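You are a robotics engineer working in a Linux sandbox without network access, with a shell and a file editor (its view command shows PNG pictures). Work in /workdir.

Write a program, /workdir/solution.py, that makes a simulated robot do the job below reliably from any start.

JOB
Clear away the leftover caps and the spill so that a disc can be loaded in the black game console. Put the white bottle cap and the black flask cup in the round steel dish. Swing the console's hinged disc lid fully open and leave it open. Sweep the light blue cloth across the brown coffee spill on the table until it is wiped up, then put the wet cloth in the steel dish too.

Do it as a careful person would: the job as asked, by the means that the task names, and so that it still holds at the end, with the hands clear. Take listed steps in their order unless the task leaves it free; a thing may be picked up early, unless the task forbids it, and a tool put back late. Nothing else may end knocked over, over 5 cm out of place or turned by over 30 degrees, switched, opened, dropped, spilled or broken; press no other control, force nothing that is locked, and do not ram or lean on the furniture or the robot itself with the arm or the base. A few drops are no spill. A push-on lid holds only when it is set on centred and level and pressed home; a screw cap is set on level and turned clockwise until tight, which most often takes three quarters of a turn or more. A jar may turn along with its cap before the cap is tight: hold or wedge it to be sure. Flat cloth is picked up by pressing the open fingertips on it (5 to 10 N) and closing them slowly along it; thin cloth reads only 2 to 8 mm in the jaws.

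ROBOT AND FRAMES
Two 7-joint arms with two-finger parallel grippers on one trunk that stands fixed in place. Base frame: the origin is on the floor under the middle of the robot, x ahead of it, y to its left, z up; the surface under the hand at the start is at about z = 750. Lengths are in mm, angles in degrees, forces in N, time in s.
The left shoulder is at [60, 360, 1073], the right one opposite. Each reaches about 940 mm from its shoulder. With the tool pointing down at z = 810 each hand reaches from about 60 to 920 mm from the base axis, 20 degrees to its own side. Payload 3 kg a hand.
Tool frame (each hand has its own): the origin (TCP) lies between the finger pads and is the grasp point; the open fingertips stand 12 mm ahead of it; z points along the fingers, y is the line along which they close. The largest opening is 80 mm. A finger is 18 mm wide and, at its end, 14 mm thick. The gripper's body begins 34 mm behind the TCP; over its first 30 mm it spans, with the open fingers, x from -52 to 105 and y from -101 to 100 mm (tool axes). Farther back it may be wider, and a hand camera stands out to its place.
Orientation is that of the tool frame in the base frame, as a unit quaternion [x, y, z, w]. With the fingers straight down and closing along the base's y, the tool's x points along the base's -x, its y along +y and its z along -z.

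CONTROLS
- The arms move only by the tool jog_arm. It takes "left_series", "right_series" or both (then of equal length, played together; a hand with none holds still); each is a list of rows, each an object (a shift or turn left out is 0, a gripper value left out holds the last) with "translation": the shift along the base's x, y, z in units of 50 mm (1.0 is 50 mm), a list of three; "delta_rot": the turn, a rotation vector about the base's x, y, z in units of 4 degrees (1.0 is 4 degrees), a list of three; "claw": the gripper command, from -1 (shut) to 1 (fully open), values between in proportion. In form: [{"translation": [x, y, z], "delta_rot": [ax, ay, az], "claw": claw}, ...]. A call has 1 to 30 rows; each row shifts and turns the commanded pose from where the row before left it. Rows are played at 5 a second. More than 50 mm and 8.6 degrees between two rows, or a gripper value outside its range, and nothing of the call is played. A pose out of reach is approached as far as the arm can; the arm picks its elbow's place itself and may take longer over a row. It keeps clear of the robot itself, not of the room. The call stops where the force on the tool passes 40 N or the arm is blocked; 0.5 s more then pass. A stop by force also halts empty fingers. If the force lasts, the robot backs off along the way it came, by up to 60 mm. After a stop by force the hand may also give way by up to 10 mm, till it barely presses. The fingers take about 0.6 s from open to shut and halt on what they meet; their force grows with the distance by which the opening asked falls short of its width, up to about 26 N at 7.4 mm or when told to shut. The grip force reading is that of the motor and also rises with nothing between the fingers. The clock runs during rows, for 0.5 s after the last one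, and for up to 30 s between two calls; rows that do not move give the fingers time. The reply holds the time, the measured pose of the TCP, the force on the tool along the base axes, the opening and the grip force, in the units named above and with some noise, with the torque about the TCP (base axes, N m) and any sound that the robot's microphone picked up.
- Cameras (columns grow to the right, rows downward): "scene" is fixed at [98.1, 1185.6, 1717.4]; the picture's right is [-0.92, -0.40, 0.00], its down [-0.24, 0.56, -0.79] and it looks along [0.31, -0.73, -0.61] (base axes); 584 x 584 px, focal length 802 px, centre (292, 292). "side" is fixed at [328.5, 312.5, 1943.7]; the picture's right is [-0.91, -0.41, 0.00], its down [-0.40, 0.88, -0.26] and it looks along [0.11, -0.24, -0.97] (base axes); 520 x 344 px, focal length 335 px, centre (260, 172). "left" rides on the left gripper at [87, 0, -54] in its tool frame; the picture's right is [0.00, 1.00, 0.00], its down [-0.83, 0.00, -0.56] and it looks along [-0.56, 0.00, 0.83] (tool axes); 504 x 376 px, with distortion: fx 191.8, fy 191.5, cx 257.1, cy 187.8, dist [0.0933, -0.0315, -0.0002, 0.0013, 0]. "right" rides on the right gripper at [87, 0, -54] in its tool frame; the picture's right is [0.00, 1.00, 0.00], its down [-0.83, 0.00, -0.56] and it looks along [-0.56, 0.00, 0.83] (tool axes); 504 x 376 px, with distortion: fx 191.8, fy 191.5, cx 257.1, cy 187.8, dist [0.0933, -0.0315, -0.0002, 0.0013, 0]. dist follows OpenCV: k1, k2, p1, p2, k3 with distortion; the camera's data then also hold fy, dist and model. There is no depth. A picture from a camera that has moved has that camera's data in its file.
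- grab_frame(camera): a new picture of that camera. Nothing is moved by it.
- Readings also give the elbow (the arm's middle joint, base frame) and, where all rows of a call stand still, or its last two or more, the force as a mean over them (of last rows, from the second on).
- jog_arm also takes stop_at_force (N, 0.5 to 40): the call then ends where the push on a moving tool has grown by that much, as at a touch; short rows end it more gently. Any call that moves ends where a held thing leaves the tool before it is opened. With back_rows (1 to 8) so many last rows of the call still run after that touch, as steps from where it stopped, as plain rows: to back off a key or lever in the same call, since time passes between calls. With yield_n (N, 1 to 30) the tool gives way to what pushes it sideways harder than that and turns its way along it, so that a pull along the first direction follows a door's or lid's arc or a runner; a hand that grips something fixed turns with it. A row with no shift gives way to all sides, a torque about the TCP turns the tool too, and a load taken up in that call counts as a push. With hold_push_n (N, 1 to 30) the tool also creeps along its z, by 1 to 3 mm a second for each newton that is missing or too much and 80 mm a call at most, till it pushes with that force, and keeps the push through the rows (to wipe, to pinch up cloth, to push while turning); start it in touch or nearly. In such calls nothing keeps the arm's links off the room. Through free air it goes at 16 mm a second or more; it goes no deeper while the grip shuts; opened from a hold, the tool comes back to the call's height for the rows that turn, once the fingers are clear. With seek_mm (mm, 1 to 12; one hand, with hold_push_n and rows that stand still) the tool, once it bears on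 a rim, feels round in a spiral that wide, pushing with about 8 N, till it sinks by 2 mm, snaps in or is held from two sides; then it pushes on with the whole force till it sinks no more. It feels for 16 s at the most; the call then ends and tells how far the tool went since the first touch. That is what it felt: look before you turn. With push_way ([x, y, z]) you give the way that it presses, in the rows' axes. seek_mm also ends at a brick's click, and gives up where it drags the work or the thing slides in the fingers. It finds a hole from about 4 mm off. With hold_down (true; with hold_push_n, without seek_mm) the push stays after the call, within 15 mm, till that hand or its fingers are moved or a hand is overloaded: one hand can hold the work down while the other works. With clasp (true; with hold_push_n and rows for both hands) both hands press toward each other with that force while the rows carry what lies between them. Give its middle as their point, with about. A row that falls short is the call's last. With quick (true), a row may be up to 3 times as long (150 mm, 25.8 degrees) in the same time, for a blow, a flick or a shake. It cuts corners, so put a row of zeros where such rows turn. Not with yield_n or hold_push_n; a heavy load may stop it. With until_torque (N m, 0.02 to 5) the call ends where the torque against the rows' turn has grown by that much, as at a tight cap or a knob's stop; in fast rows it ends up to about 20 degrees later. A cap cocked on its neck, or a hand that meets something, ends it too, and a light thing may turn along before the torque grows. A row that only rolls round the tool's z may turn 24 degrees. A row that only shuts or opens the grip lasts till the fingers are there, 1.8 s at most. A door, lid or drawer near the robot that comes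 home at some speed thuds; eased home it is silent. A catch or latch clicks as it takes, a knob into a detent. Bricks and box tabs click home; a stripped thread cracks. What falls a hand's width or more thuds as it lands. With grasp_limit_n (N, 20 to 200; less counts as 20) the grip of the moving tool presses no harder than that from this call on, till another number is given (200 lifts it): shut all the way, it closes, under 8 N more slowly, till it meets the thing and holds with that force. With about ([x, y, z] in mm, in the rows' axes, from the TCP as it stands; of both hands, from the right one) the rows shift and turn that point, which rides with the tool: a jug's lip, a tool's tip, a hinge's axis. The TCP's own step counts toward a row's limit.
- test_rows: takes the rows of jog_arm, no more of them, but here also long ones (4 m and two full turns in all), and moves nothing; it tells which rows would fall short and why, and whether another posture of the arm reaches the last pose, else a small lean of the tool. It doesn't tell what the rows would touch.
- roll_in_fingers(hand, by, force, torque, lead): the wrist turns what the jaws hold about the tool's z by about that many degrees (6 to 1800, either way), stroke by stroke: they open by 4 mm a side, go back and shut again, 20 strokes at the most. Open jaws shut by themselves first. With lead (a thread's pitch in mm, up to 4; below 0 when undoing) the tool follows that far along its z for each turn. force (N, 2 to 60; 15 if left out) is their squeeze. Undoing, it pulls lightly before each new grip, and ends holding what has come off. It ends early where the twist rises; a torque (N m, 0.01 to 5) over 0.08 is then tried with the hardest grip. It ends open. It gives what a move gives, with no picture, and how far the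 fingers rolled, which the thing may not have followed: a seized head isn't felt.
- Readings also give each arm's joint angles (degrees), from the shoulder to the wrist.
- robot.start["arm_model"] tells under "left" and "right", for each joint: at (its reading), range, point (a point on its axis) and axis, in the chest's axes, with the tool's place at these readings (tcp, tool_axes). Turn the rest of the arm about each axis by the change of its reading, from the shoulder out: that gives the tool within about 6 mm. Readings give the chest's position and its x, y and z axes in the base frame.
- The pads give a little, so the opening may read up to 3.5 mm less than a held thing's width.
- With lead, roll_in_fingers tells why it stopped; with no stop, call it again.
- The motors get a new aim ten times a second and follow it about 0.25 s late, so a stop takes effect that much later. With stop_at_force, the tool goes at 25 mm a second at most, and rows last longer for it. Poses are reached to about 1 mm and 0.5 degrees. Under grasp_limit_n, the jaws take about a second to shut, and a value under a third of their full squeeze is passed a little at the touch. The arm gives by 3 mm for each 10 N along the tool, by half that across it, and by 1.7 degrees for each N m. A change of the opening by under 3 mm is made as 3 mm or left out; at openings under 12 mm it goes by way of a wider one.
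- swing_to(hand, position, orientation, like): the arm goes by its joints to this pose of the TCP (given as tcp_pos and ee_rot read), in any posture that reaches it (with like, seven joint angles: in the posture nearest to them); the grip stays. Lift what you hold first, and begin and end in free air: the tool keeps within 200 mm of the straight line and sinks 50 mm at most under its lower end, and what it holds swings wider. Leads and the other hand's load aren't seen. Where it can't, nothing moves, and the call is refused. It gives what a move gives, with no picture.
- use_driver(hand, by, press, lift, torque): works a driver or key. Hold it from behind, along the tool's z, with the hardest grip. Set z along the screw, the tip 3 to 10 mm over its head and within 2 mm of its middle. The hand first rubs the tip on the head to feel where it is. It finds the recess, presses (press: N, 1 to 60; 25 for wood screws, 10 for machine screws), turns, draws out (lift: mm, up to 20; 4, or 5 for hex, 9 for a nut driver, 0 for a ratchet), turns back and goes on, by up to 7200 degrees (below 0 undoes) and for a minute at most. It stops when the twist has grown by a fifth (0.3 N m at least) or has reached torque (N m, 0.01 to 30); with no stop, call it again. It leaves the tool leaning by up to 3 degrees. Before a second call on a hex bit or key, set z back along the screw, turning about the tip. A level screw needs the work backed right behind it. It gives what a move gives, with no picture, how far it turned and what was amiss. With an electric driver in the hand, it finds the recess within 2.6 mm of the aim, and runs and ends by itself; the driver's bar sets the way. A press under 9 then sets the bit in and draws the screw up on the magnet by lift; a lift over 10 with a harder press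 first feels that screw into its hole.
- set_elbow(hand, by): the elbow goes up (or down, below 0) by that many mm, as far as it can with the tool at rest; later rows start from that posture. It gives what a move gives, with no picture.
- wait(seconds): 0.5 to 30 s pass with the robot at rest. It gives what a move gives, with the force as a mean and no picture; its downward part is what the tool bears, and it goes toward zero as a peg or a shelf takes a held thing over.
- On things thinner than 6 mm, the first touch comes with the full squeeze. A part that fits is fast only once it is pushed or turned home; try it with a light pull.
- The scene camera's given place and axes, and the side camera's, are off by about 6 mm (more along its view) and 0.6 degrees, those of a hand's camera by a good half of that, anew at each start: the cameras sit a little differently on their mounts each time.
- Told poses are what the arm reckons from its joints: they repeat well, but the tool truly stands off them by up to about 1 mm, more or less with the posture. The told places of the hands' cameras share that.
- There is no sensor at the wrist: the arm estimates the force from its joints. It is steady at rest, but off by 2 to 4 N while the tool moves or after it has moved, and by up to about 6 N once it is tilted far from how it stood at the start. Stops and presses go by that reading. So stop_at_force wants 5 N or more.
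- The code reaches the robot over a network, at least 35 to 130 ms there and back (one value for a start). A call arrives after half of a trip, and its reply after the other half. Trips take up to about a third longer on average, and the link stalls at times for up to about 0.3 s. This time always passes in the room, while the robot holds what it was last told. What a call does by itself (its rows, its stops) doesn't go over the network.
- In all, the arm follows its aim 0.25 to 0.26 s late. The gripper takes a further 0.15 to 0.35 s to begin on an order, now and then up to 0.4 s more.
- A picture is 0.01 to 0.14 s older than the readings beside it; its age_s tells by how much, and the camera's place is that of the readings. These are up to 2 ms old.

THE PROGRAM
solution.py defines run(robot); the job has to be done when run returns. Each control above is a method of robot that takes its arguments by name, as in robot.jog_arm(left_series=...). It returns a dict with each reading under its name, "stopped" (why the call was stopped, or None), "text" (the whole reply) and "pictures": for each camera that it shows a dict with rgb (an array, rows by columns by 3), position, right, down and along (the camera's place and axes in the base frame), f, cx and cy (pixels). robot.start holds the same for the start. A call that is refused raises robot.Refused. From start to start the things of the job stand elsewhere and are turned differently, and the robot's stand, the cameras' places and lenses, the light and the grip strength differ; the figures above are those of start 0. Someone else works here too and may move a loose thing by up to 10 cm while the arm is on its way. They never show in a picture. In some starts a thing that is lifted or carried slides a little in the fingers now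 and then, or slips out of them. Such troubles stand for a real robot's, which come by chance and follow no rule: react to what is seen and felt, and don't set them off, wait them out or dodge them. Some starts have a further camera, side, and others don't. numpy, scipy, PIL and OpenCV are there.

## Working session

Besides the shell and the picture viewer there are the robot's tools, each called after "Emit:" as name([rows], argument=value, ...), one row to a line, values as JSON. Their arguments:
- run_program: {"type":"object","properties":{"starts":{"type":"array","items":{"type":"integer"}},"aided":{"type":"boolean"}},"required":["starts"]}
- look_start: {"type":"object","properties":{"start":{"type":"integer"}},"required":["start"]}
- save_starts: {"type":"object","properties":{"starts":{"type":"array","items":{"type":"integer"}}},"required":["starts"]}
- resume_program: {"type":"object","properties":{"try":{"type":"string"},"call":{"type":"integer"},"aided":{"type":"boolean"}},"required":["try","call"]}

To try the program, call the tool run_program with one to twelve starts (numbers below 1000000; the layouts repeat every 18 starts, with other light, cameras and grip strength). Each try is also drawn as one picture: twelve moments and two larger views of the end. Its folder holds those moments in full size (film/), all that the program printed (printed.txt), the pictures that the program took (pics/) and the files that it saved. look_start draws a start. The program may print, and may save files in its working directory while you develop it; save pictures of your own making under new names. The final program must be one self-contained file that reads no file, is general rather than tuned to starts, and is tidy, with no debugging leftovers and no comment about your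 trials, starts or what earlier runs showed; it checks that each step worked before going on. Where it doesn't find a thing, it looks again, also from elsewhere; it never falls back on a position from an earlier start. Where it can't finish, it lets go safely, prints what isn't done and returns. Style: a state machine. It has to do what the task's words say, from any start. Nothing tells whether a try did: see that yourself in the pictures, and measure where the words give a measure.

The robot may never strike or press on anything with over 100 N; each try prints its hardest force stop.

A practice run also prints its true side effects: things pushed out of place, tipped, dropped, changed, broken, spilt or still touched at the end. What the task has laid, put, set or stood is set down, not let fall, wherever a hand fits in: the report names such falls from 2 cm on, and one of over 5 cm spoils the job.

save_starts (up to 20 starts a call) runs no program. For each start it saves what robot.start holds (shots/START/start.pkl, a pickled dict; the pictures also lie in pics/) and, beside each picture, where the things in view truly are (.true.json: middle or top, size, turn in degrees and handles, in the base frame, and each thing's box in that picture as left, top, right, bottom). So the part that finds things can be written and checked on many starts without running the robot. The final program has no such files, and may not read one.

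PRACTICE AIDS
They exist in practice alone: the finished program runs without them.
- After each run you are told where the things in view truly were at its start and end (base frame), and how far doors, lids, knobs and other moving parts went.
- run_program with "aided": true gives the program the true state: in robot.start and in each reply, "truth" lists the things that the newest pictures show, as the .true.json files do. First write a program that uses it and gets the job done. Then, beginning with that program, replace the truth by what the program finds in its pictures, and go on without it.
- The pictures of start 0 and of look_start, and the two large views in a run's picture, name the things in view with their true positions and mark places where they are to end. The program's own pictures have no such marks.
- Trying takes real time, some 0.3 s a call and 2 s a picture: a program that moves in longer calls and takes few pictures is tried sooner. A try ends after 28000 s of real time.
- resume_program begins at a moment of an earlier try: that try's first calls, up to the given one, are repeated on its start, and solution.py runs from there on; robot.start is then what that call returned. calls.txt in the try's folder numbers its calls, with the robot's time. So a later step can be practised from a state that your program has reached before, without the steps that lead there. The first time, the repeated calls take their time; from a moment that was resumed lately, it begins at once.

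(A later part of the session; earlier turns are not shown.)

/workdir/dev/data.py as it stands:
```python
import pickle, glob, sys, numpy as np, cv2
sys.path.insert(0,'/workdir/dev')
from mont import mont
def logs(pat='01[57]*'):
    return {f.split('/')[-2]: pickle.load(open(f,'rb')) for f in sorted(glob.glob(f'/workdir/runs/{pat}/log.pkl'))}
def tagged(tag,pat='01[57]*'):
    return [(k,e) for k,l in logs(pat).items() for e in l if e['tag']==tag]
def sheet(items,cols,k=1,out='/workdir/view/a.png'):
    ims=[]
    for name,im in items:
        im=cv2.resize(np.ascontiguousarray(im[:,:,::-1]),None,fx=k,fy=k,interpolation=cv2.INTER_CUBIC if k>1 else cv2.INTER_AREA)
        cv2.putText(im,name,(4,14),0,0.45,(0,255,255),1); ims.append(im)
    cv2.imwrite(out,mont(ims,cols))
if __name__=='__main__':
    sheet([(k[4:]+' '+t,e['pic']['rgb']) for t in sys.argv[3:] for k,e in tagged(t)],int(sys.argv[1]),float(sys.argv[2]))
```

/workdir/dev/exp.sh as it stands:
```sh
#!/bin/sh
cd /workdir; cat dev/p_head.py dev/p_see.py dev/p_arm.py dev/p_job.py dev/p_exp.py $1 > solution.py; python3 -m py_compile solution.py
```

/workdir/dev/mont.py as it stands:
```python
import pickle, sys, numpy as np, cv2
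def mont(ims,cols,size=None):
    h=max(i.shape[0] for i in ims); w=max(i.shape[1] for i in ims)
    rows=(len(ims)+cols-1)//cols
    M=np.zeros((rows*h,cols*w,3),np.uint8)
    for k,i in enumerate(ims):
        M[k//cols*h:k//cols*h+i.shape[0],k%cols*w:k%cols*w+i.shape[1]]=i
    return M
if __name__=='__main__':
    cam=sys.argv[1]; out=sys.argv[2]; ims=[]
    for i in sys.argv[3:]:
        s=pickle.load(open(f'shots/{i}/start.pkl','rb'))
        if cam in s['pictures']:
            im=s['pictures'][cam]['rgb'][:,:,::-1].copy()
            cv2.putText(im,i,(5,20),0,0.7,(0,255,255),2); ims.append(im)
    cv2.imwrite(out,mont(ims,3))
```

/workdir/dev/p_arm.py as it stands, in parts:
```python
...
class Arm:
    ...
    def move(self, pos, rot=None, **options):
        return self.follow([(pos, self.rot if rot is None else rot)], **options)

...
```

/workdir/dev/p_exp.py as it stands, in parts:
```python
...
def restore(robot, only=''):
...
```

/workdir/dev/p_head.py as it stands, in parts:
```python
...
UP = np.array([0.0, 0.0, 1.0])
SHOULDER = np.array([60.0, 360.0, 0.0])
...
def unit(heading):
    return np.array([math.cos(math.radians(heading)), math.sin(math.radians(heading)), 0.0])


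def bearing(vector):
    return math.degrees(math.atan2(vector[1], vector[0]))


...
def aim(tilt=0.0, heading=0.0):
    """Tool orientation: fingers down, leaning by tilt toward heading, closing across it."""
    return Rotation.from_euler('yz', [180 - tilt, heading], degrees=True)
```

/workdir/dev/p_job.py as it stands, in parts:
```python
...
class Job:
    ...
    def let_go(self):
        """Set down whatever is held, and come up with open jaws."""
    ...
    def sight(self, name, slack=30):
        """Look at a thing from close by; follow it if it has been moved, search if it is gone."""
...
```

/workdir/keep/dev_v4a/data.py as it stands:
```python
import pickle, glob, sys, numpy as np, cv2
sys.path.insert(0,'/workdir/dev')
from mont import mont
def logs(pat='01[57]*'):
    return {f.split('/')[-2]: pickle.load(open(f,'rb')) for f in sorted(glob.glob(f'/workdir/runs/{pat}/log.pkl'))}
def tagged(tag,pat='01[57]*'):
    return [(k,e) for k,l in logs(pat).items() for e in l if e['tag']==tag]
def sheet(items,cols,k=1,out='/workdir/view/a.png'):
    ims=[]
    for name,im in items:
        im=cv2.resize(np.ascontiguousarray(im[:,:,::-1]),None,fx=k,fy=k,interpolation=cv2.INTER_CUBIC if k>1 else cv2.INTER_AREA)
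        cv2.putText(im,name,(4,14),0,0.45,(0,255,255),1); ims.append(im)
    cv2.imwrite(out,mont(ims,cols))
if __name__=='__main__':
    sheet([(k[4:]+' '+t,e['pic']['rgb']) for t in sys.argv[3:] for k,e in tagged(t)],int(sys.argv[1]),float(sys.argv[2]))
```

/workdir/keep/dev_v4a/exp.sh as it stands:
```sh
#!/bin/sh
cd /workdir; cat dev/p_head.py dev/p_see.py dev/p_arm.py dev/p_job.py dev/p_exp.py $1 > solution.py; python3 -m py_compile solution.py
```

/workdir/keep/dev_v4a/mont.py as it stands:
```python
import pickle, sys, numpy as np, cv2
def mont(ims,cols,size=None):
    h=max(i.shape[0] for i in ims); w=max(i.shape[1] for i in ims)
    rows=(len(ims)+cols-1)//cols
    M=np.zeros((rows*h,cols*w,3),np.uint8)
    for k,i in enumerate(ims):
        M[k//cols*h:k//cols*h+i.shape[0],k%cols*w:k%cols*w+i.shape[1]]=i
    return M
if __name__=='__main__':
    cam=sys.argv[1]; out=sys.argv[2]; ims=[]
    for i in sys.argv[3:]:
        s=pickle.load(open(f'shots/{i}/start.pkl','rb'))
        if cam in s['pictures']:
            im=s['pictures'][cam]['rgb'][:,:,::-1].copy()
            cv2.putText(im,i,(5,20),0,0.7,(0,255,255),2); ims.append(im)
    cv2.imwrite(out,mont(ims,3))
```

Emit:
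run_program(starts=[121,122,123,124,125,126,127,128])

```text
start 121: the program ran to its end; ended at 286 s after 155 calls; force stops 0; side effects: none; picture: runs/058_start121/film.png
truly, at the start (base frame, mm): bottle cap middle [750.0, 120.0, 819.0], turned -90.0 degrees; steel parts dish middle [298.0, -150.0, 771.0], turned -36.0 degrees; flask cup middle [820.0, 170.0, 844.0], turned -90.0 degrees; disc lid middle [796.0, 153.0, 809.0], turned to -0.0 degrees (shut 0.0, open 100.0); microfibre cloth middle [350.0, 378.0, 753.0], its own corners [[254.0, 461.0, 754.0], [266.0, 283.0, 753.0], [445.0, 295.0, 755.0], [434.0, 474.0, 753.0]], 100% lying open
truly, at the end (base frame, mm): bottle cap middle [344.0, -133.0, 773.0], turned -101.0 degrees; steel parts dish middle [299.0, -147.0, 771.0], turned -33.0 degrees; flask cup middle [295.0, -123.0, 797.0], turned -129.0 degrees; disc lid middle [890.0, 153.0, 890.0], turned to 100.0 degrees (shut 0.0, open 100.0); microfibre cloth middle [290.0, -177.0, 793.0], its own corners [[339.0, -151.0, 774.0], [314.0, -173.0, 766.0], [326.0, -160.0, 767.0], [369.0, -152.0, 801.0]], 21% lying open; flowered mug middle [559.0, -670.0, 802.0], turned -132.0 degrees; torch button middle [495.0, 70.0, 770.0], slid to -0.0 (shut 0.0, open 2.0); console video plug middle [565.0, 197.0, 755.0], turned -140.0 degrees; pocket torch middle [495.0, 85.0, 760.0], turned -90.0 degrees; alcohol bottle middle [587.0, -309.0, 846.0], turned 147.0 degrees
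truly, parts that move: disc lid turns from 0 (shut) to 100 (open) degrees: -0 at the start, -0 to 100 on the way, 100 at the end; torch button slides from 0 (shut) to 2 (open) mm: -0 at the start, -0 to -0 on the way, -0 at the end; console power button slides from 0 (shut) to 2 (open) mm: -0 at the start, -0 to -0 on the way, -0 at the end; power strip switch turns from -12 (shut) to 12 (open) degrees: 12 at the start, 12 to 12 on the way, 12 at the end; monitor power button slides from 0 (shut) to 2 (open) mm: -0 at the start, -0 to -0 on the way, -0 at the end; monitor screen turns from -3 (shut) to 12 (open) degrees: -0 at the start, -0 to -0 on the way, -0 at the end; disc spindle turns from 0 (shut) to 360 (open) degrees: 0 at the start, 0 to 0 on the way, 0 at the end; right thumb stick turns from 0 (shut) to 20 (open) degrees: 0 at the start, 0 to 0 on the way, 0 at the end
put_cup: stopped in row 6 (left hand): the held thing left the tool; the commanded pose is now the measured one
   9 take_cup/sight cup None
   13 put_cup/carry_to_dish/still_there dish None
   14 put_cup/carry_to_dish/sight dish None
   16 put_cup/carry_to_dish/sight dish None
   18 put_cup/carry_to_dish/sight dish None
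   20 put_cup/carry_to_dish/sight dish None
put_cup: the dish is not where it seemed to be
cloth in/out 6928 712 94.0
cloth in/out 7104 4 79.0
All done.
21 CAPS take_cup put_cup check_cup take_cup put_cup check_cup LID CLOTH tuck lid 98.0 pics 37

start 122: the program ran to its end; ended at 246 s after 122 calls; force stops 0; side effects: none; picture: runs/058_start122/film.png
truly, at the start (base frame, mm): bottle cap middle [750.0, 170.0, 819.0], turned -90.0 degrees; steel parts dish middle [308.0, 16.0, 771.0], turned -79.0 degrees; flask cup middle [820.0, 220.0, 844.0], turned -90.0 degrees; disc lid middle [796.0, 203.0, 809.0], turned to -0.0 degrees (shut 0.0, open 100.0); microfibre cloth middle [350.0, 428.0, 753.0], its own corners [[254.0, 511.0, 754.0], [266.0, 333.0, 753.0], [445.0, 345.0, 755.0], [434.0, 524.0, 753.0]], 100% lying open; console power plug middle [657.0, 52.0, 779.0], turned -90.0 degrees; console power button middle [722.0, 66.0, 807.0], slid to -0.0 (shut 0.0, open 2.0); hook pick middle [545.0, -55.0, 758.0], turned 1.0 degrees; cotton bud middle [520.0, -8.0, 752.0], turned 17.0 degrees; torch button middle [495.0, 120.0, 770.0], slid to -0.0 (shut 0.0, open 2.0); console power cord middle [692.0, -4.0, 763.0]; wooden toothpick middle [515.0, -102.0, 751.0], turned 13.0 degrees; small glass dish middle [575.0, -145.0, 767.0], turned -90.0 degrees; pocket torch middle [495.0, 135.0, 760.0], turned -90.0 degrees; power strip switch middle [772.0, -75.0, 783.0], turned to 12.0 degrees (shut -12.0, open 12.0); console mains plug middle [825.0, -68.0, 785.0], turned -90.0 degrees
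truly, at the end (base frame, mm): bottle cap middle [345.0, 28.0, 773.0], turned -144.0 degrees; steel parts dish middle [307.0, 17.0, 771.0], turned -80.0 degrees; flask cup middle [291.0, 37.0, 797.0], turned -140.0 degrees; disc lid middle [890.0, 203.0, 890.0], turned to 100.0 degrees (shut 0.0, open 100.0); microfibre cloth middle [302.0, -18.0, 789.0], its own corners [[329.0, 16.0, 767.0], [288.0, -5.0, 834.0], [347.0, -21.0, 768.0], [368.0, 29.0, 800.0]], 21% lying open; flowered mug middle [559.0, -620.0, 802.0], turned -131.0 degrees; torch button middle [495.0, 120.0, 770.0], slid to -0.0 (shut 0.0, open 2.0); pocket torch middle [495.0, 135.0, 760.0], turned -90.0 degrees; alcohol bottle middle [592.0, -353.0, 846.0], turned -153.0 degrees; console video plug middle [565.0, 247.0, 755.0], turned -140.0 degrees
truly, parts that move: disc lid turns from 0 (shut) to 100 (open) degrees: -0 at the start, -0 to 100 on the way, 100 at the end; console power button slides from 0 (shut) to 2 (open) mm: -0 at the start, -0 to -0 on the way, -0 at the end; torch button slides from 0 (shut) to 2 (open) mm: -0 at the start, -0 to -0 on the way, -0 at the end; power strip switch turns from -12 (shut) to 12 (open) degrees: 12 at the start, 12 to 12 on the way, 12 at the end; monitor power button slides from 0 (shut) to 2 (open) mm: -0 at the start, -0 to -0 on the way, -0 at the end; disc spindle turns from 0 (shut) to 360 (open) degrees: -0 at the start, -0 to -0 on the way, -0 at the end; right thumb stick turns from 0 (shut) to 20 (open) degrees: 0 at the start, 0 to 0 on the way, 0 at the end; left thumb stick turns from 0 (shut) to 20 (open) degrees: 0 at the start, 0 to 0 on the way, 0 at the end
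put_cap: stopped in row 4 (left hand): the held thing left the tool; the commanded pose is now the measured one
   6 take_cap/sight cup None
cloth in/out 6592 2012 111.0
cloth in/out 6768 332 92.0
All done.
17 take_cap put_cap CAPS LID CLOTH tuck lid 97.5 pics 25

start 123: the program ran to its end; ended at 217 s after 113 calls; force stops 0; side effects: none; picture: runs/058_start123/film.png
truly, at the start (base frame, mm): bottle cap middle [800.0, 220.0, 819.0], turned -90.0 degrees; steel parts dish middle [377.0, 82.0, 771.0], turned -101.0 degrees; flask cup middle [870.0, 270.0, 844.0], turned -90.0 degrees; disc lid middle [846.0, 253.0, 809.0], turned to -0.0 degrees (shut 0.0, open 100.0); microfibre cloth middle [400.0, 478.0, 753.0], its own corners [[304.0, 561.0, 754.0], [316.0, 383.0, 753.0], [495.0, 395.0, 755.0], [484.0, 574.0, 753.0]], 100% lying open; alcohol bottle middle [555.0, -211.0, 846.0], turned 0.0 degrees; small glass dish middle [625.0, -95.0, 767.0], turned -90.0 degrees; power strip switch middle [822.0, -25.0, 783.0], turned to 12.0 degrees (shut -12.0, open 12.0); console power button middle [772.0, 116.0, 807.0], slid to -0.0 (shut 0.0, open 2.0); hook pick middle [595.0, -5.0, 758.0], turned 1.0 degrees; wooden toothpick middle [565.0, -52.0, 751.0], turned 13.0 degrees; console power cord middle [742.0, 46.0, 763.0]; console power plug middle [707.0, 102.0, 779.0], turned -90.0 degrees; console mains plug middle [875.0, -18.0, 785.0], turned -90.0 degrees; cotton bud middle [570.0, 42.0, 752.0], turned 17.0 degrees; cotton bud middle [846.0, -122.0, 754.0], turned 2.0 degrees
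truly, at the end (base frame, mm): bottle cap middle [403.0, 117.0, 773.0], turned -90.0 degrees; steel parts dish middle [376.0, 83.0, 771.0], turned -100.0 degrees; flask cup middle [354.0, 95.0, 797.0], turned -126.0 degrees; disc lid middle [940.0, 253.0, 890.0], turned to 100.0 degrees (shut 0.0, open 100.0); microfibre cloth middle [402.0, 76.0, 794.0], its own corners [[403.0, 137.0, 770.0], [381.0, 67.0, 793.0], [436.0, 70.0, 774.0], [454.0, 110.0, 799.0]], 21% lying open; flowered mug middle [609.0, -570.0, 802.0], turned -131.0 degrees; torch button middle [545.0, 170.0, 770.0], slid to -0.0 (shut 0.0, open 2.0); pocket torch middle [545.0, 185.0, 760.0], turned -90.0 degrees; console video plug middle [615.0, 297.0, 755.0], turned -140.0 degrees; cotton bud middle [570.0, 42.0, 752.0], turned 17.0 degrees
truly, parts that move: disc lid turns from 0 (shut) to 100 (open) degrees: -0 at the start, -0 to 100 on the way, 100 at the end; power strip switch turns from -12 (shut) to 12 (open) degrees: 12 at the start, 12 to 12 on the way, 12 at the end; console power button slides from 0 (shut) to 2 (open) mm: -0 at the start, -0 to -0 on the way, -0 at the end; torch button slides from 0 (shut) to 2 (open) mm: -0 at the start, -0 to -0 on the way, -0 at the end; monitor power button slides from 0 (shut) to 2 (open) mm: -0 at the start, -0 to -0 on the way, -0 at the end; disc spindle turns from 0 (shut) to 360 (open) degrees: 0 at the start, 0 to 0 on the way, 0 at the end; right thumb stick turns from 0 (shut) to 20 (open) degrees: 0 at the start, 0 to 0 on the way, 0 at the end; number four button slides from 0 (shut) to 2 (open) mm: -0 at the start, -0 to -0 on the way, -0 at the end
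cloth in/out 6636 812 95.0
cloth in/out 6640 824 92.0
cloth in/out 6228 648 93.0
All done.
16 CAPS LID CLOTH tuck tuck lid 97.5 pics 23

start 124: the program ran to its end; ended at 233 s after 115 calls; force stops 0; side effects: none; picture: runs/058_start124/film.png
truly, at the start (base frame, mm): bottle cap middle [750.0, 170.0, 819.0], turned -90.0 degrees; steel parts dish middle [375.0, -205.0, 771.0], turned 0.0 degrees; flask cup middle [820.0, 220.0, 844.0], turned -90.0 degrees; disc lid middle [796.0, 203.0, 809.0], turned to -0.0 degrees (shut 0.0, open 100.0); microfibre cloth middle [350.0, 428.0, 753.0], its own corners [[254.0, 511.0, 754.0], [266.0, 333.0, 753.0], [445.0, 345.0, 755.0], [434.0, 524.0, 753.0]], 100% lying open; alcohol bottle middle [675.0, -145.0, 846.0], turned -63.0 degrees; small glass dish middle [575.0, -145.0, 767.0], turned -90.0 degrees; hook pick middle [545.0, -55.0, 758.0], turned 1.0 degrees; wooden toothpick middle [515.0, -102.0, 751.0], turned 13.0 degrees; cotton bud middle [520.0, -8.0, 752.0], turned 17.0 degrees; console video plug middle [565.0, 247.0, 755.0], turned -140.0 degrees; video lead middle [662.0, 401.0, 754.0]
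truly, at the end (base frame, mm): bottle cap middle [419.0, -196.0, 773.0], turned -113.0 degrees; steel parts dish middle [374.0, -202.0, 771.0], turned 1.0 degrees; flask cup middle [365.0, -179.0, 797.0], turned -142.0 degrees; disc lid middle [888.0, 203.0, 890.0], turned to 100.0 degrees (shut 0.0, open 100.0); microfibre cloth middle [364.0, -234.0, 789.0], its own corners [[401.0, -197.0, 780.0], [350.0, -217.0, 808.0], [407.0, -248.0, 768.0], [438.0, -191.0, 802.0]], 24% lying open; flowered mug middle [559.0, -620.0, 802.0], turned -132.0 degrees; pocket torch middle [495.0, 135.0, 760.0], turned -90.0 degrees; console video plug middle [565.0, 247.0, 755.0], turned -140.0 degrees; cotton bud middle [520.0, -8.0, 752.0], turned 17.0 degrees
truly, parts that move: disc lid turns from 0 (shut) to 100 (open) degrees: -0 at the start, -0 to 100 on the way, 100 at the end; torch button slides from 0 (shut) to 2 (open) mm: -0 at the start, -0 to -0 on the way, -0 at the end; console power button slides from 0 (shut) to 2 (open) mm: -0 at the start, -0 to -0 on the way, -0 at the end; blue case lid turns from 0 (shut) to 178 (open) degrees: -0 at the start, -0 to -0 on the way, -0 at the end; tester switch slides from 0 (shut) to 12 (open) mm: 0 at the start, 0 to 0 on the way, 0 at the end; power strip switch turns from -12 (shut) to 12 (open) degrees: 12 at the start, 12 to 12 on the way, 12 at the end; monitor power button slides from 0 (shut) to 2 (open) mm: -0 at the start, -0 to -0 on the way, -0 at the end; disc spindle turns from 0 (shut) to 360 (open) degrees: 0 at the start, 0 to 0 on the way, 0 at the end
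put_cap: stopped in row 8 (left hand): the held thing left the tool; the commanded pose is now the measured one
cloth in/out 6572 2600 111.0
cloth in/out 7092 908 97.0
cloth in/out 7232 616 92.0
All done.
17 take_cap put_cap take_cap check_cup take_cup put_cup check_cup LID CLOTH tuck tuck lid 97.8 pics 24

start 125: the program ran to its end; ended at 236 s after 117 calls; force stops 0; side effects: none; picture: runs/058_start125/film.png
truly, at the start (base frame, mm): bottle cap middle [750.0, 170.0, 819.0], turned -90.0 degrees; steel parts dish middle [371.0, -71.0, 771.0], turned -76.0 degrees; flask cup middle [820.0, 220.0, 844.0], turned -90.0 degrees; disc lid middle [796.0, 203.0, 809.0], turned to -0.0 degrees (shut 0.0, open 100.0); microfibre cloth middle [350.0, 428.0, 753.0], its own corners [[254.0, 511.0, 754.0], [266.0, 333.0, 753.0], [445.0, 345.0, 755.0], [434.0, 524.0, 753.0]], 100% lying open; console video plug middle [565.0, 247.0, 755.0], turned -140.0 degrees; alcohol bottle middle [569.0, -257.0, 846.0], turned -133.0 degrees; hook pick middle [545.0, -55.0, 758.0], turned 1.0 degrees; pocket torch middle [495.0, 135.0, 760.0], turned -90.0 degrees; cotton bud middle [520.0, -8.0, 752.0], turned 17.0 degrees; video lead middle [662.0, 401.0, 754.0]; wooden toothpick middle [515.0, -102.0, 751.0], turned 13.0 degrees
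truly, at the end (base frame, mm): bottle cap middle [398.0, -48.0, 776.0], turned -77.0 degrees; steel parts dish middle [370.0, -69.0, 771.0], turned -77.0 degrees; flask cup middle [347.0, -58.0, 797.0], turned -129.0 degrees; disc lid middle [890.0, 203.0, 890.0], turned to 100.0 degrees (shut 0.0, open 100.0); microfibre cloth middle [398.0, -70.0, 791.0], its own corners [[405.0, -108.0, 766.0], [353.0, -20.0, 792.0], [377.0, -133.0, 782.0], [450.0, -85.0, 790.0]], 23% lying open; flowered mug middle [559.0, -620.0, 802.0], turned -132.0 degrees; torch button middle [495.0, 120.0, 770.0], slid to -0.0 (shut 0.0, open 2.0); pocket torch middle [495.0, 135.0, 760.0], turned -90.0 degrees; console video plug middle [565.0, 247.0, 755.0], turned -140.0 degrees; alcohol bottle middle [569.0, -257.0, 846.0], turned -133.0 degrees
truly, parts that move: disc lid turns from 0 (shut) to 100 (open) degrees: -0 at the start, -0 to 100 on the way, 100 at the end; console power button slides from 0 (shut) to 2 (open) mm: -0 at the start, -0 to -0 on the way, -0 at the end; power strip switch turns from -12 (shut) to 12 (open) degrees: 12 at the start, 12 to 12 on the way, 12 at the end; torch button slides from 0 (shut) to 2 (open) mm: -0 at the start, -0 to -0 on the way, -0 at the end; monitor power button slides from 0 (shut) to 2 (open) mm: -0 at the start, -0 to -0 on the way, -0 at the end; monitor screen turns from -3 (shut) to 12 (open) degrees: -0 at the start, -0 to -0 on the way, -0 at the end; disc spindle turns from 0 (shut) to 360 (open) degrees: 0 at the start, 0 to 0 on the way, 0 at the end; right thumb stick turns from 0 (shut) to 20 (open) degrees: 0 at the start, 0 to 0 on the way, 0 at the end
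put_cap: stopped in row 13 (left hand): the held thing left the tool; the commanded pose is now the measured one
   5 take_cap/sight cup None
cloth in/out 6808 932 94.0
cloth in/out 7072 188 88.0
All done.
17 take_cap put_cap CAPS LID CLOTH tuck lid 98.4 pics 24

start 126: the program ran to its end; ended at 217 s after 106 calls; force stops 0; side effects: none; picture: runs/058_start126/film.png
truly, at the start (base frame, mm): bottle cap middle [750.0, 220.0, 819.0], turned -90.0 degrees; steel parts dish middle [298.0, -114.0, 771.0], turned -105.0 degrees; flask cup middle [820.0, 270.0, 844.0], turned -90.0 degrees; disc lid middle [796.0, 253.0, 809.0], turned to -0.0 degrees (shut 0.0, open 100.0); microfibre cloth middle [350.0, 478.0, 753.0], its own corners [[254.0, 561.0, 754.0], [266.0, 383.0, 753.0], [445.0, 395.0, 755.0], [434.0, 574.0, 753.0]], 100% lying open; alcohol bottle middle [571.0, -226.0, 846.0], turned -30.0 degrees; hook pick middle [545.0, -5.0, 758.0], turned 1.0 degrees; small glass dish middle [575.0, -95.0, 767.0], turned -90.0 degrees; wooden toothpick middle [515.0, -52.0, 751.0], turned 13.0 degrees; cotton bud middle [520.0, 42.0, 752.0], turned 17.0 degrees; console power plug middle [657.0, 102.0, 779.0], turned -90.0 degrees; console power cord middle [692.0, 46.0, 763.0]; console power button middle [722.0, 116.0, 807.0], slid to -0.0 (shut 0.0, open 2.0); pocket torch middle [495.0, 185.0, 760.0], turned -90.0 degrees
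truly, at the end (base frame, mm): bottle cap middle [343.0, -108.0, 773.0], turned -107.0 degrees; steel parts dish middle [297.0, -111.0, 771.0], turned -106.0 degrees; flask cup middle [284.0, -90.0, 797.0], turned -149.0 degrees; disc lid middle [890.0, 253.0, 890.0], turned to 100.0 degrees (shut 0.0, open 100.0); microfibre cloth middle [292.0, -146.0, 788.0], its own corners [[309.0, -122.0, 767.0], [281.0, -130.0, 767.0], [335.0, -150.0, 767.0], [374.0, -123.0, 800.0]], 21% lying open; flowered mug middle [559.0, -570.0, 802.0], turned -132.0 degrees; torch button middle [495.0, 170.0, 770.0], slid to -0.0 (shut 0.0, open 2.0); pocket torch middle [495.0, 185.0, 760.0], turned -90.0 degrees; console video plug middle [565.0, 297.0, 755.0], turned -140.0 degrees; cotton bud middle [520.0, 42.0, 752.0], turned 17.0 degrees; console power plug middle [657.0, 102.0, 779.0], turned -90.0 degrees; hook pick middle [545.0, -5.0, 758.0], turned 1.0 degrees; console power button middle [722.0, 116.0, 807.0], slid to -0.0 (shut 0.0, open 2.0)
truly, parts that move: disc lid turns from 0 (shut) to 100 (open) degrees: -0 at the start, -0 to 100 on the way, 100 at the end; console power button slides from 0 (shut) to 2 (open) mm: -0 at the start, -0 to -0 on the way, -0 at the end; torch button slides from 0 (shut) to 2 (open) mm: -0 at the start, -0 to -0 on the way, -0 at the end; power strip switch turns from -12 (shut) to 12 (open) degrees: 12 at the start, 12 to 12 on the way, 12 at the end; blue case lid turns from 0 (shut) to 178 (open) degrees: -0 at the start, -0 to -0 on the way, -0 at the end; monitor power button slides from 0 (shut) to 2 (open) mm: -0 at the start, -0 to -0 on the way, -0 at the end; disc spindle turns from 0 (shut) to 360 (open) degrees: -0 at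 the start, -0 to -0 on the way, -0 at the end; number three button slides from 0 (shut) to 2 (open) mm: -0 at the start, -0 to -0 on the way, -0 at the end
cloth in/out 6188 1412 102.0
cloth in/out 6812 392 89.0
All done.
15 CAPS LID CLOTH tuck lid 98.3 pics 22

start 127: the program ran to its end; ended at 291 s after 160 calls; force stops 0; side effects: none; picture: runs/058_start127/film.png
truly, at the start (base frame, mm): bottle cap middle [750.0, 220.0, 819.0], turned -90.0 degrees; steel parts dish middle [313.0, -23.0, 771.0], turned -128.0 degrees; flask cup middle [820.0, 270.0, 844.0], turned -90.0 degrees; disc lid middle [796.0, 253.0, 809.0], turned to -0.0 degrees (shut 0.0, open 100.0); microfibre cloth middle [350.0, 478.0, 753.0], its own corners [[254.0, 561.0, 754.0], [266.0, 383.0, 753.0], [445.0, 395.0, 755.0], [434.0, 574.0, 753.0]], 100% lying open; alcohol bottle middle [500.0, -190.0, 846.0], turned 60.0 degrees; hook pick middle [545.0, -5.0, 758.0], turned 1.0 degrees; small glass dish middle [575.0, -95.0, 767.0], turned -90.0 degrees; wooden toothpick middle [515.0, -52.0, 751.0], turned 13.0 degrees; cotton bud middle [520.0, 42.0, 752.0], turned 17.0 degrees; console power plug middle [657.0, 102.0, 779.0], turned -90.0 degrees
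truly, at the end (base frame, mm): bottle cap middle [339.0, 19.0, 773.0], turned -41.0 degrees; steel parts dish middle [312.0, -19.0, 771.0], turned -125.0 degrees; flask cup middle [292.0, 0.0, 797.0], turned -151.0 degrees; disc lid middle [890.0, 253.0, 890.0], turned to 100.0 degrees (shut 0.0, open 100.0); microfibre cloth middle [344.0, -24.0, 796.0], its own corners [[329.0, -28.0, 766.0], [331.0, -2.0, 815.0], [326.0, -84.0, 788.0], [391.0, -71.0, 798.0]], 21% lying open; flowered mug middle [559.0, -570.0, 802.0], turned -132.0 degrees; torch button middle [494.0, 170.0, 770.0], slid to -0.0 (shut 0.0, open 2.0); pocket torch middle [493.0, 185.0, 760.0], turned -87.0 degrees; console video plug middle [565.0, 297.0, 755.0], turned -140.0 degrees; cotton bud middle [520.0, 42.0, 752.0], turned 17.0 degrees; console power plug middle [657.0, 102.0, 779.0], turned -90.0 degrees; hook pick middle [545.0, -5.0, 758.0], turned 1.0 degrees; console power button middle [722.0, 116.0, 807.0], slid to -0.0 (shut 0.0, open 2.0)
truly, parts that move: disc lid turns from 0 (shut) to 100 (open) degrees: -0 at the start, -0 to 100 on the way, 100 at the end; console power button slides from 0 (shut) to 2 (open) mm: -0 at the start, -0 to -0 on the way, -0 at the end; torch button slides from 0 (shut) to 2 (open) mm: -0 at the start, -0 to -0 on the way, -0 at the end; power strip switch turns from -12 (shut) to 12 (open) degrees: 12 at the start, 12 to 12 on the way, 12 at the end; monitor power button slides from 0 (shut) to 2 (open) mm: -0 at the start, -0 to -0 on the way, -0 at the end; disc spindle turns from 0 (shut) to 360 (open) degrees: -0 at the start, -0 to -0 on the way, -0 at the end; right thumb stick turns from 0 (shut) to 20 (open) degrees: 0 at the start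, 0 to 0 on the way, 0 at the end; number four button slides from 0 (shut) to 2 (open) mm: -0 at the start, -0 to -0 on the way, -0 at the end
put_cap: stopped in row 4 (left hand): the held thing left the tool; the commanded pose is now the measured one
   6 take_cap/sight cup None
put_cup: stopped in row 9 (left hand): the held thing left the tool; the commanded pose is now the measured one
   14 take_cup/ready_to_grasp/still_there cup None
   16 take_cup/ready_to_grasp/still_there cup None
take_cup: the left hand did not get to [531.0, 245.0, 796.0]
take_cup: the left hand did not get to [575.0, 235.0, 955.0]
   18 take_cup/ready_to_grasp/still_there cup None
cloth in/out 6168 1008 109.0
cloth in/out 5880 540 100.0
All done.
26 take_cap put_cap CAPS take_cup take_cup check_cup take_cup check_cup take_cup put_cup check_cup LID CLOTH put tuck lid 97.7 pics 33

start 128: the program ran to its end; ended at 242 s after 132 calls; force stops 0; side effects: none; picture: runs/058_start128/film.png
truly, at the start (base frame, mm): bottle cap middle [750.0, 220.0, 819.0], turned -90.0 degrees; steel parts dish middle [310.0, 0.0, 771.0], turned -21.0 degrees; flask cup middle [820.0, 270.0, 844.0], turned -90.0 degrees; disc lid middle [796.0, 253.0, 809.0], turned to -0.0 degrees (shut 0.0, open 100.0); microfibre cloth middle [350.0, 478.0, 753.0], its own corners [[254.0, 561.0, 754.0], [266.0, 383.0, 753.0], [445.0, 395.0, 755.0], [434.0, 574.0, 753.0]], 100% lying open; console power plug middle [657.0, 102.0, 779.0], turned -90.0 degrees; alcohol bottle middle [495.0, -180.0, 846.0], turned -122.0 degrees; hook pick middle [545.0, -5.0, 758.0], turned 1.0 degrees; console power button middle [722.0, 116.0, 807.0], slid to -0.0 (shut 0.0, open 2.0); cotton bud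 middle [520.0, 42.0, 752.0], turned 17.0 degrees; torch button middle [495.0, 170.0, 770.0], slid to -0.0 (shut 0.0, open 2.0); wooden toothpick middle [515.0, -52.0, 751.0], turned 13.0 degrees; small glass dish middle [575.0, -95.0, 767.0], turned -90.0 degrees; console power cord middle [692.0, 46.0, 763.0]; pocket torch middle [495.0, 185.0, 760.0], turned -90.0 degrees; power strip switch middle [772.0, -25.0, 783.0], turned to 12.0 degrees (shut -12.0, open 12.0)
truly, at the end (base frame, mm): bottle cap middle [352.0, 7.0, 773.0], turned -95.0 degrees; steel parts dish middle [309.0, 1.0, 771.0], turned -21.0 degrees; flask cup middle [292.0, 21.0, 797.0], turned -163.0 degrees; disc lid middle [890.0, 253.0, 890.0], turned to 100.0 degrees (shut 0.0, open 100.0); microfibre cloth middle [317.0, -30.0, 793.0], its own corners [[363.0, -20.0, 779.0], [284.0, -28.0, 766.0], [369.0, -22.0, 778.0], [380.0, -13.0, 809.0]], 21% lying open; flowered mug middle [559.0, -570.0, 802.0], turned -131.0 degrees; torch button middle [490.0, 170.0, 770.0], slid to -0.0 (shut 0.0, open 2.0); pocket torch middle [489.0, 184.0, 760.0], turned -87.0 degrees; console video plug middle [565.0, 297.0, 755.0], turned -140.0 degrees; cotton bud middle [520.0, 42.0, 752.0], turned 17.0 degrees; console power plug middle [657.0, 102.0, 779.0], turned -90.0 degrees; hook pick middle [545.0, -5.0, 758.0], turned 1.0 degrees; console power button middle [722.0, 116.0, 807.0], slid to -0.0 (shut 0.0, open 2.0)
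truly, parts that move: disc lid turns from 0 (shut) to 100 (open) degrees: -0 at the start, -0 to 100 on the way, 100 at the end; console power button slides from 0 (shut) to 2 (open) mm: -0 at the start, -0 to -0 on the way, -0 at the end; torch button slides from 0 (shut) to 2 (open) mm: -0 at the start, -0 to -0 on the way, -0 at the end; power strip switch turns from -12 (shut) to 12 (open) degrees: 12 at the start, 12 to 12 on the way, 12 at the end; right thumb stick turns from 0 (shut) to 20 (open) degrees: 0 at the start, 0 to 0 on the way, 0 at the end; right stick dome turns from 0 (shut) to 20 (open) degrees: -0 at the start, -0 to -0 on the way, -0 at the end; number four button slides from 0 (shut) to 2 (open) mm: -0 at the start, -0 to -0 on the way, -0 at the end; monitor power button slides from 0 (shut) to 2 (open) mm: -0 at the start, -0 to -0 on the way, -0 at the end
put_cup: stopped in row 8 (left hand): the held thing left the tool; the commanded pose is now the measured one
   11 take_cup/ready_to_grasp/still_there cup None
   13 take_cup/ready_to_grasp/still_there cup None
take_cup: the left hand did not get to [538.0, 215.0, 796.0]
take_cup: the left hand did not get to [581.0, 202.0, 955.0]
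   15 take_cup/ready_to_grasp/still_there cup None
cloth in/out 6260 428 95.0
All done.
22 CAPS take_cup take_cup check_cup take_cup check_cup take_cup put_cup check_cup LID CLOTH lid 98.7 pics 28
```

```bash
cd /workdir
python3 - <<'E'
import sys; sys.path.insert(0,'dev')
from data import *
L=logs('058*'); it=[]
for s,idx in (('121',(9,11,12,13,14,15)),('127',(13,14,17)),('128',(10,11,14))):
    l=L['058_start'+s]; it+=[(f"{s} {i} {l[i]['tag'][-22:]}",l[i]['pic']['rgb']) for i in idx]
    for i,e in enumerate(l):
        if idx[0]-2<=i<=idx[-1]+10: print(s,i,e['tag'],e['pos'].round(),round(e['gap']),{k:(None if v is None else v.round().tolist()) for k,v in e['found'].items()})
sheet(it,3,1)
E
```

```text
121 7 take_cup/sight [737. 168. 985.] 80 {'cup': [819.0, 169.0, 811.0]}
121 8 take_cup/ready_to_grasp/still_there [759. 173. 897.] 80 {'cup': [818.0, 171.0, 811.0]}
121 9 take_cup/sight [604. 121. 985.] 80 {'cup': None}
121 10 take_cup/sight/search [ 620.  201. 1069.] 80 {'cup': [751.0, 130.0, 811.0]}
121 11 take_cup/sight [671. 129. 984.] 80 {'cup': [753.0, 130.0, 811.0]}
121 12 take_cup/ready_to_grasp/still_there [693. 134. 898.] 80 {'cup': [747.0, 131.0, 811.0]}
121 13 put_cup/carry_to_dish/still_there [ 315. -189.  877.] 73 {'dish': None}
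121 14 put_cup/carry_to_dish/sight [ 318. -192.  955.] 73 {'dish': None}
121 15 put_cup/carry_to_dish/sight/search [ 440.  -90. 1060.] 73 {'dish': [294.0, -151.0, 0.0]}
121 16 put_cup/carry_to_dish/sight [ 313. -192.  955.] 73 {'dish': None}
121 17 put_cup/carry_to_dish/sight/search [ 440.  -90. 1060.] 73 {'dish': [294.0, -150.0, 0.0]}
121 18 put_cup/carry_to_dish/sight [ 312. -192.  956.] 73 {'dish': None}
121 19 put_cup/carry_to_dish/sight/search [ 440.  -90. 1060.] 73 {'dish': [295.0, -151.0, 0.0]}
121 20 put_cup/carry_to_dish/sight [ 313. -193.  955.] 73 {'dish': None}
121 21 check_cup/sight [ 313. -191.  955.] 80 {'dish': [300.0, -150.0, 0.0], 'cup': [288.0, -146.0, 764.0]}
121 22 take_cup/sight [ 306. -187.  955.] 80 {'dish': [299.0, -152.0, 0.0], 'cup': [288.0, -148.0, 764.0]}
121 23 take_cup/ready_to_grasp/still_there [ 238. -116.  850.] 80 {'cup': [294.0, -152.0, 764.0]}
121 24 put_cup/carry_to_dish/still_there [ 316. -187.  877.] 72 {'dish': [296.0, -148.0, 0.0]}
121 25 check_cup/sight [ 314. -188.  955.] 80 {'dish': [299.0, -148.0, 0.0], 'cup': [288.0, -123.0, 764.0]}
127 11 take_cup/ready_to_grasp/still_there [762. 274. 897.] 79 {'cup': [820.0, 270.0, 811.0]}
127 12 take_cup/sight [641. 184. 955.] 80 {'cup': [517.0, 255.0, 750.0]}
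127 13 take_cup/sight [560. 245. 955.] 80 {'cup': [530.0, 246.0, 750.0]}
127 14 take_cup/ready_to_grasp/still_there [470. 253. 836.] 80 {'cup': None}
127 15 take_cup/sight [574. 235. 955.] 80 {'cup': [531.0, 245.0, 750.0]}
127 16 take_cup/ready_to_grasp/still_there [472. 252. 836.] 80 {'cup': None}
127 17 take_cup/sight [575. 234. 955.] 80 {'cup': [532.0, 245.0, 750.0]}
127 18 take_cup/ready_to_grasp/still_there [472. 253. 836.] 80 {'cup': None}
127 19 put_cup/carry_to_dish/still_there [336. -59. 877.] 72 {'dish': [311.0, -22.0, 0.0]}
127 20 check_cup/sight [337. -60. 955.] 80 {'dish': [314.0, -24.0, 0.0], 'cup': [298.0, -8.0, 764.0]}
127 21 check_lid [ 737.  252. 1081.] 80 {}
127 22 check_lid/sight [742. 253. 955.] 80 {'console': [717.0, 252.0, 817.0]}
127 23 check_lid [ 737.  252. 1081.] 80 {}
127 24 take_cloth/sight [454. 268. 955.] 80 {'spill': [411.0, 279.0, 750.0]}
127 25 take_cloth/sight [393. 493. 955.] 80 {'cloth': [352.0, 476.0, 754.0]}
127 26 wipe [455. 268. 955.] 80 {'spill': None, 'cloth': [347.0, 483.0, 754.0]}
127 27 check_cloth/sight [338. -62. 955.] 80 {'dish': [313.0, -24.0, 0.0]}
128 8 take_cup/ready_to_grasp/still_there [758. 275. 897.] 79 {'cup': [818.0, 270.0, 811.0]}
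128 9 take_cup/sight [673. 208. 955.] 80 {'cup': [526.0, 213.0, 750.0]}
128 10 take_cup/sight [568. 200. 956.] 80 {'cup': [533.0, 213.0, 750.0]}
128 11 take_cup/ready_to_grasp/still_there [474. 222. 836.] 80 {'cup': None}
128 12 take_cup/sight [577. 199. 955.] 80 {'cup': [538.0, 215.0, 750.0]}
128 13 take_cup/ready_to_grasp/still_there [478. 225. 836.] 80 {'cup': None}
128 14 take_cup/sight [581. 202. 956.] 80 {'cup': [536.0, 215.0, 750.0]}
128 15 take_cup/ready_to_grasp/still_there [477. 224. 836.] 80 {'cup': None}
128 16 put_cup/carry_to_dish/still_there [333. -32. 877.] 73 {'dish': [307.0, 2.0, 0.0]}
128 17 check_cup/sight [332. -35. 954.] 80 {'dish': [309.0, 3.0, 0.0], 'cup': [291.0, 22.0, 764.0]}
128 18 check_lid [ 734.  252. 1082.] 80 {}
128 19 check_lid/sight [741. 252. 955.] 80 {'console': [715.0, 253.0, 817.0]}
128 20 check_lid [ 734.  253. 1081.] 80 {}
128 21 take_cloth/sight [449. 271. 955.] 80 {'spill': [407.0, 280.0, 750.0]}
128 22 take_cloth/sight [385. 500. 955.] 80 {'cloth': [348.0, 478.0, 754.0]}
128 23 wipe [451. 270. 955.] 80 {'spill': None, 'cloth': [342.0, 489.0, 754.0]}
128 24 check_cloth/sight [335. -34. 955.] 80 {'dish': [309.0, 4.0, 0.0]}
```

View /workdir/view/a.png

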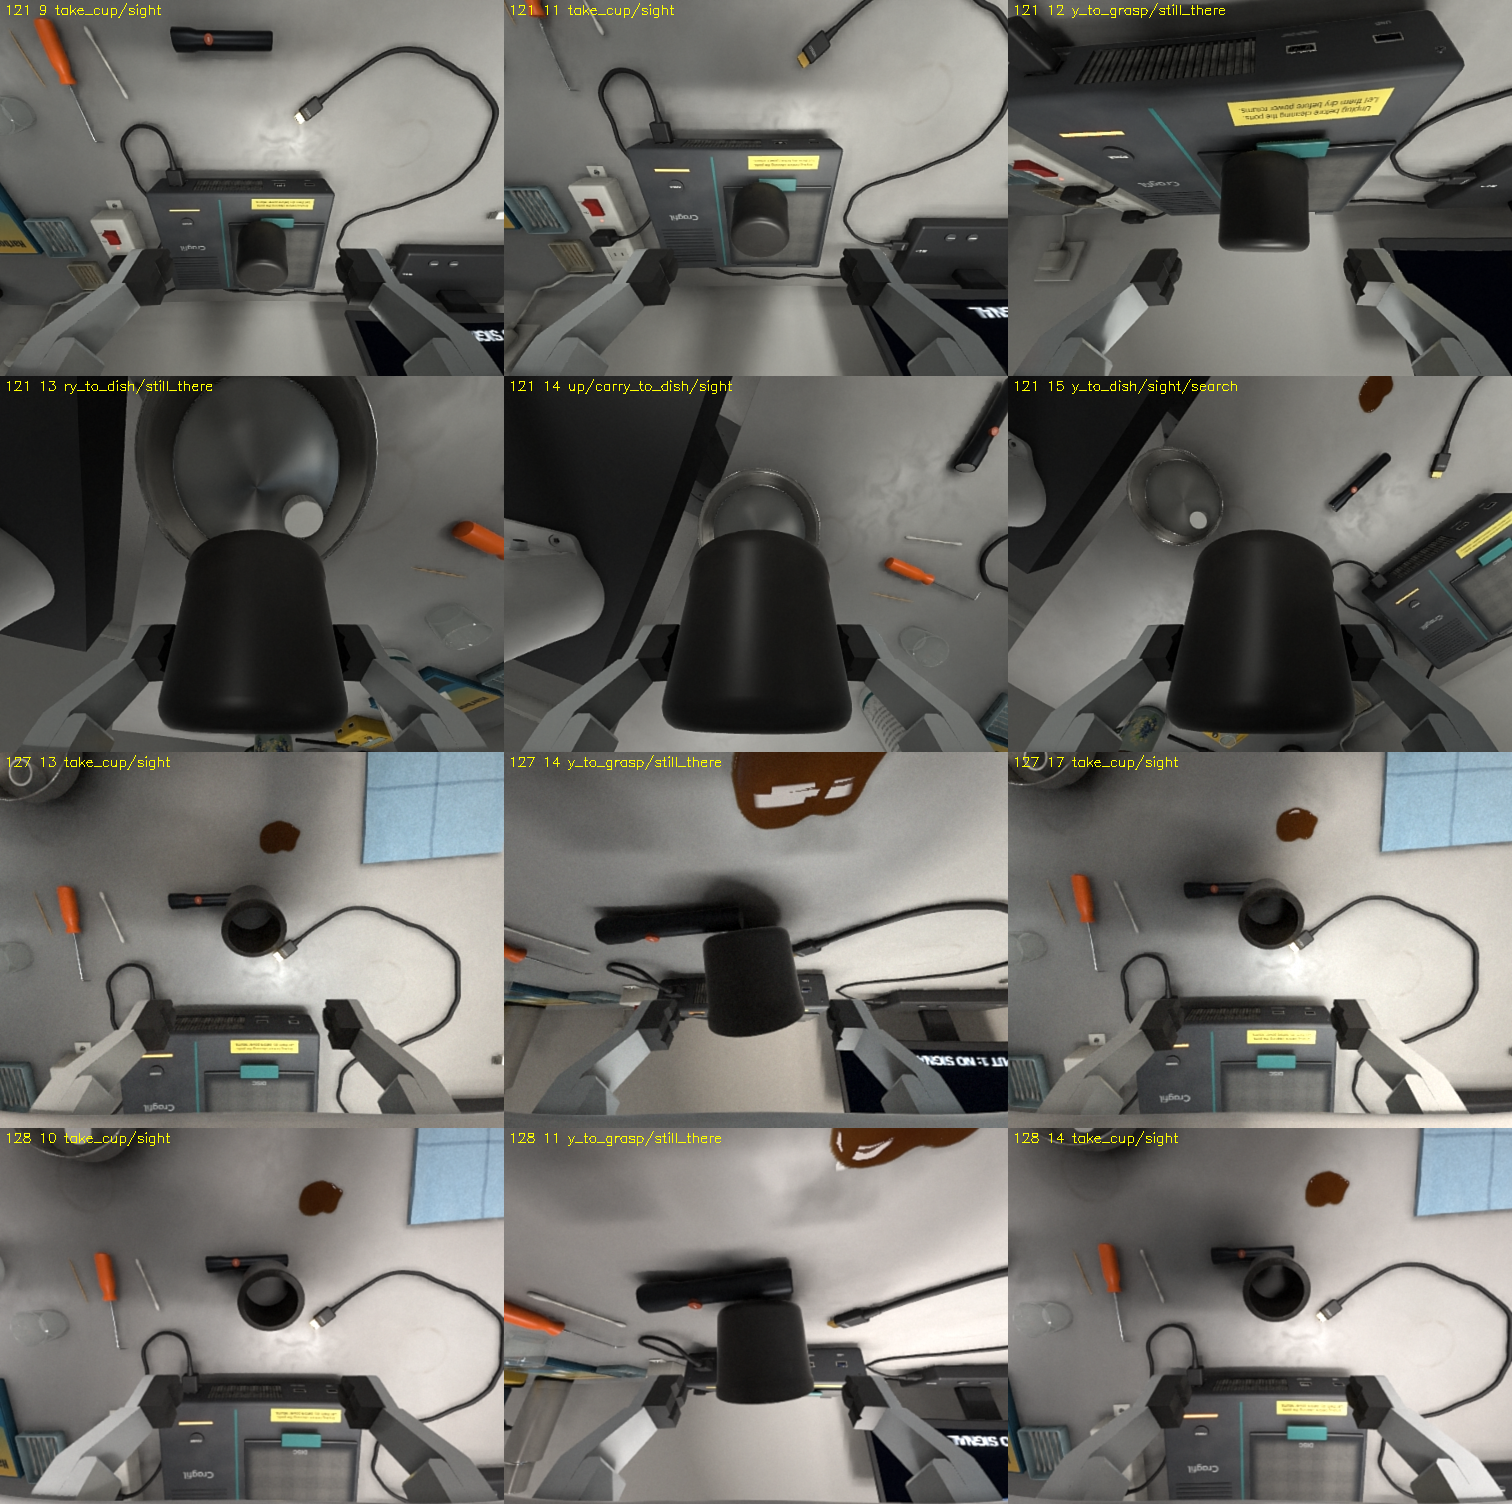

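```bash
cd /workdir
cat > dev/e8.py <<'E'
def run(robot):
    job = restore(robot, '058_start128'); arm = job.arm
    j0 = robot.jog_arm
    def jog(**k):
        r = j0(**k); print(len(k['left_series']), r['text'][:520].replace('\n', ' | ')); return r
    robot.jog_arm = jog
    grasp = job.places['cup'] + 46 * UP; heading = bearing(job.places['cup'] - SHOULDER) / 2
    try:
        arm.move(grasp - 58 * unit(heading), aim(15, heading), step=20)
        arm.move(grasp, step=10, stop_at_force=12)
    except Trouble as t:
        print(t); job.let_go(); job.sight('cup')
E
dev/exp.sh dev/e8.py; grep grab_frame runs/058_start128/calls.txt | sed -n 14p; awk 'NR>=55 && NR<=72' runs/058_start128/calls.txt
```

```text
52 77.1 s grab_frame
55 81.5 s jog_arm
56 82.3 s jog_arm
57 83.0 s jog_arm
58 83.8 s jog_arm
59 84.7 s jog_arm
60 87.8 s jog_arm
61 87.8 s grab_frame
62 88.0 s test_rows
63 91.8 s jog_arm
64 91.8 s grab_frame
65 92.8 s jog_arm
66 95.6 s jog_arm
67 97.3 s jog_arm
68 98.2 s jog_arm
69 100.7 s jog_arm
70 102.7 s jog_arm
71 102.8 s grab_frame
72 104.0 s jog_arm
```

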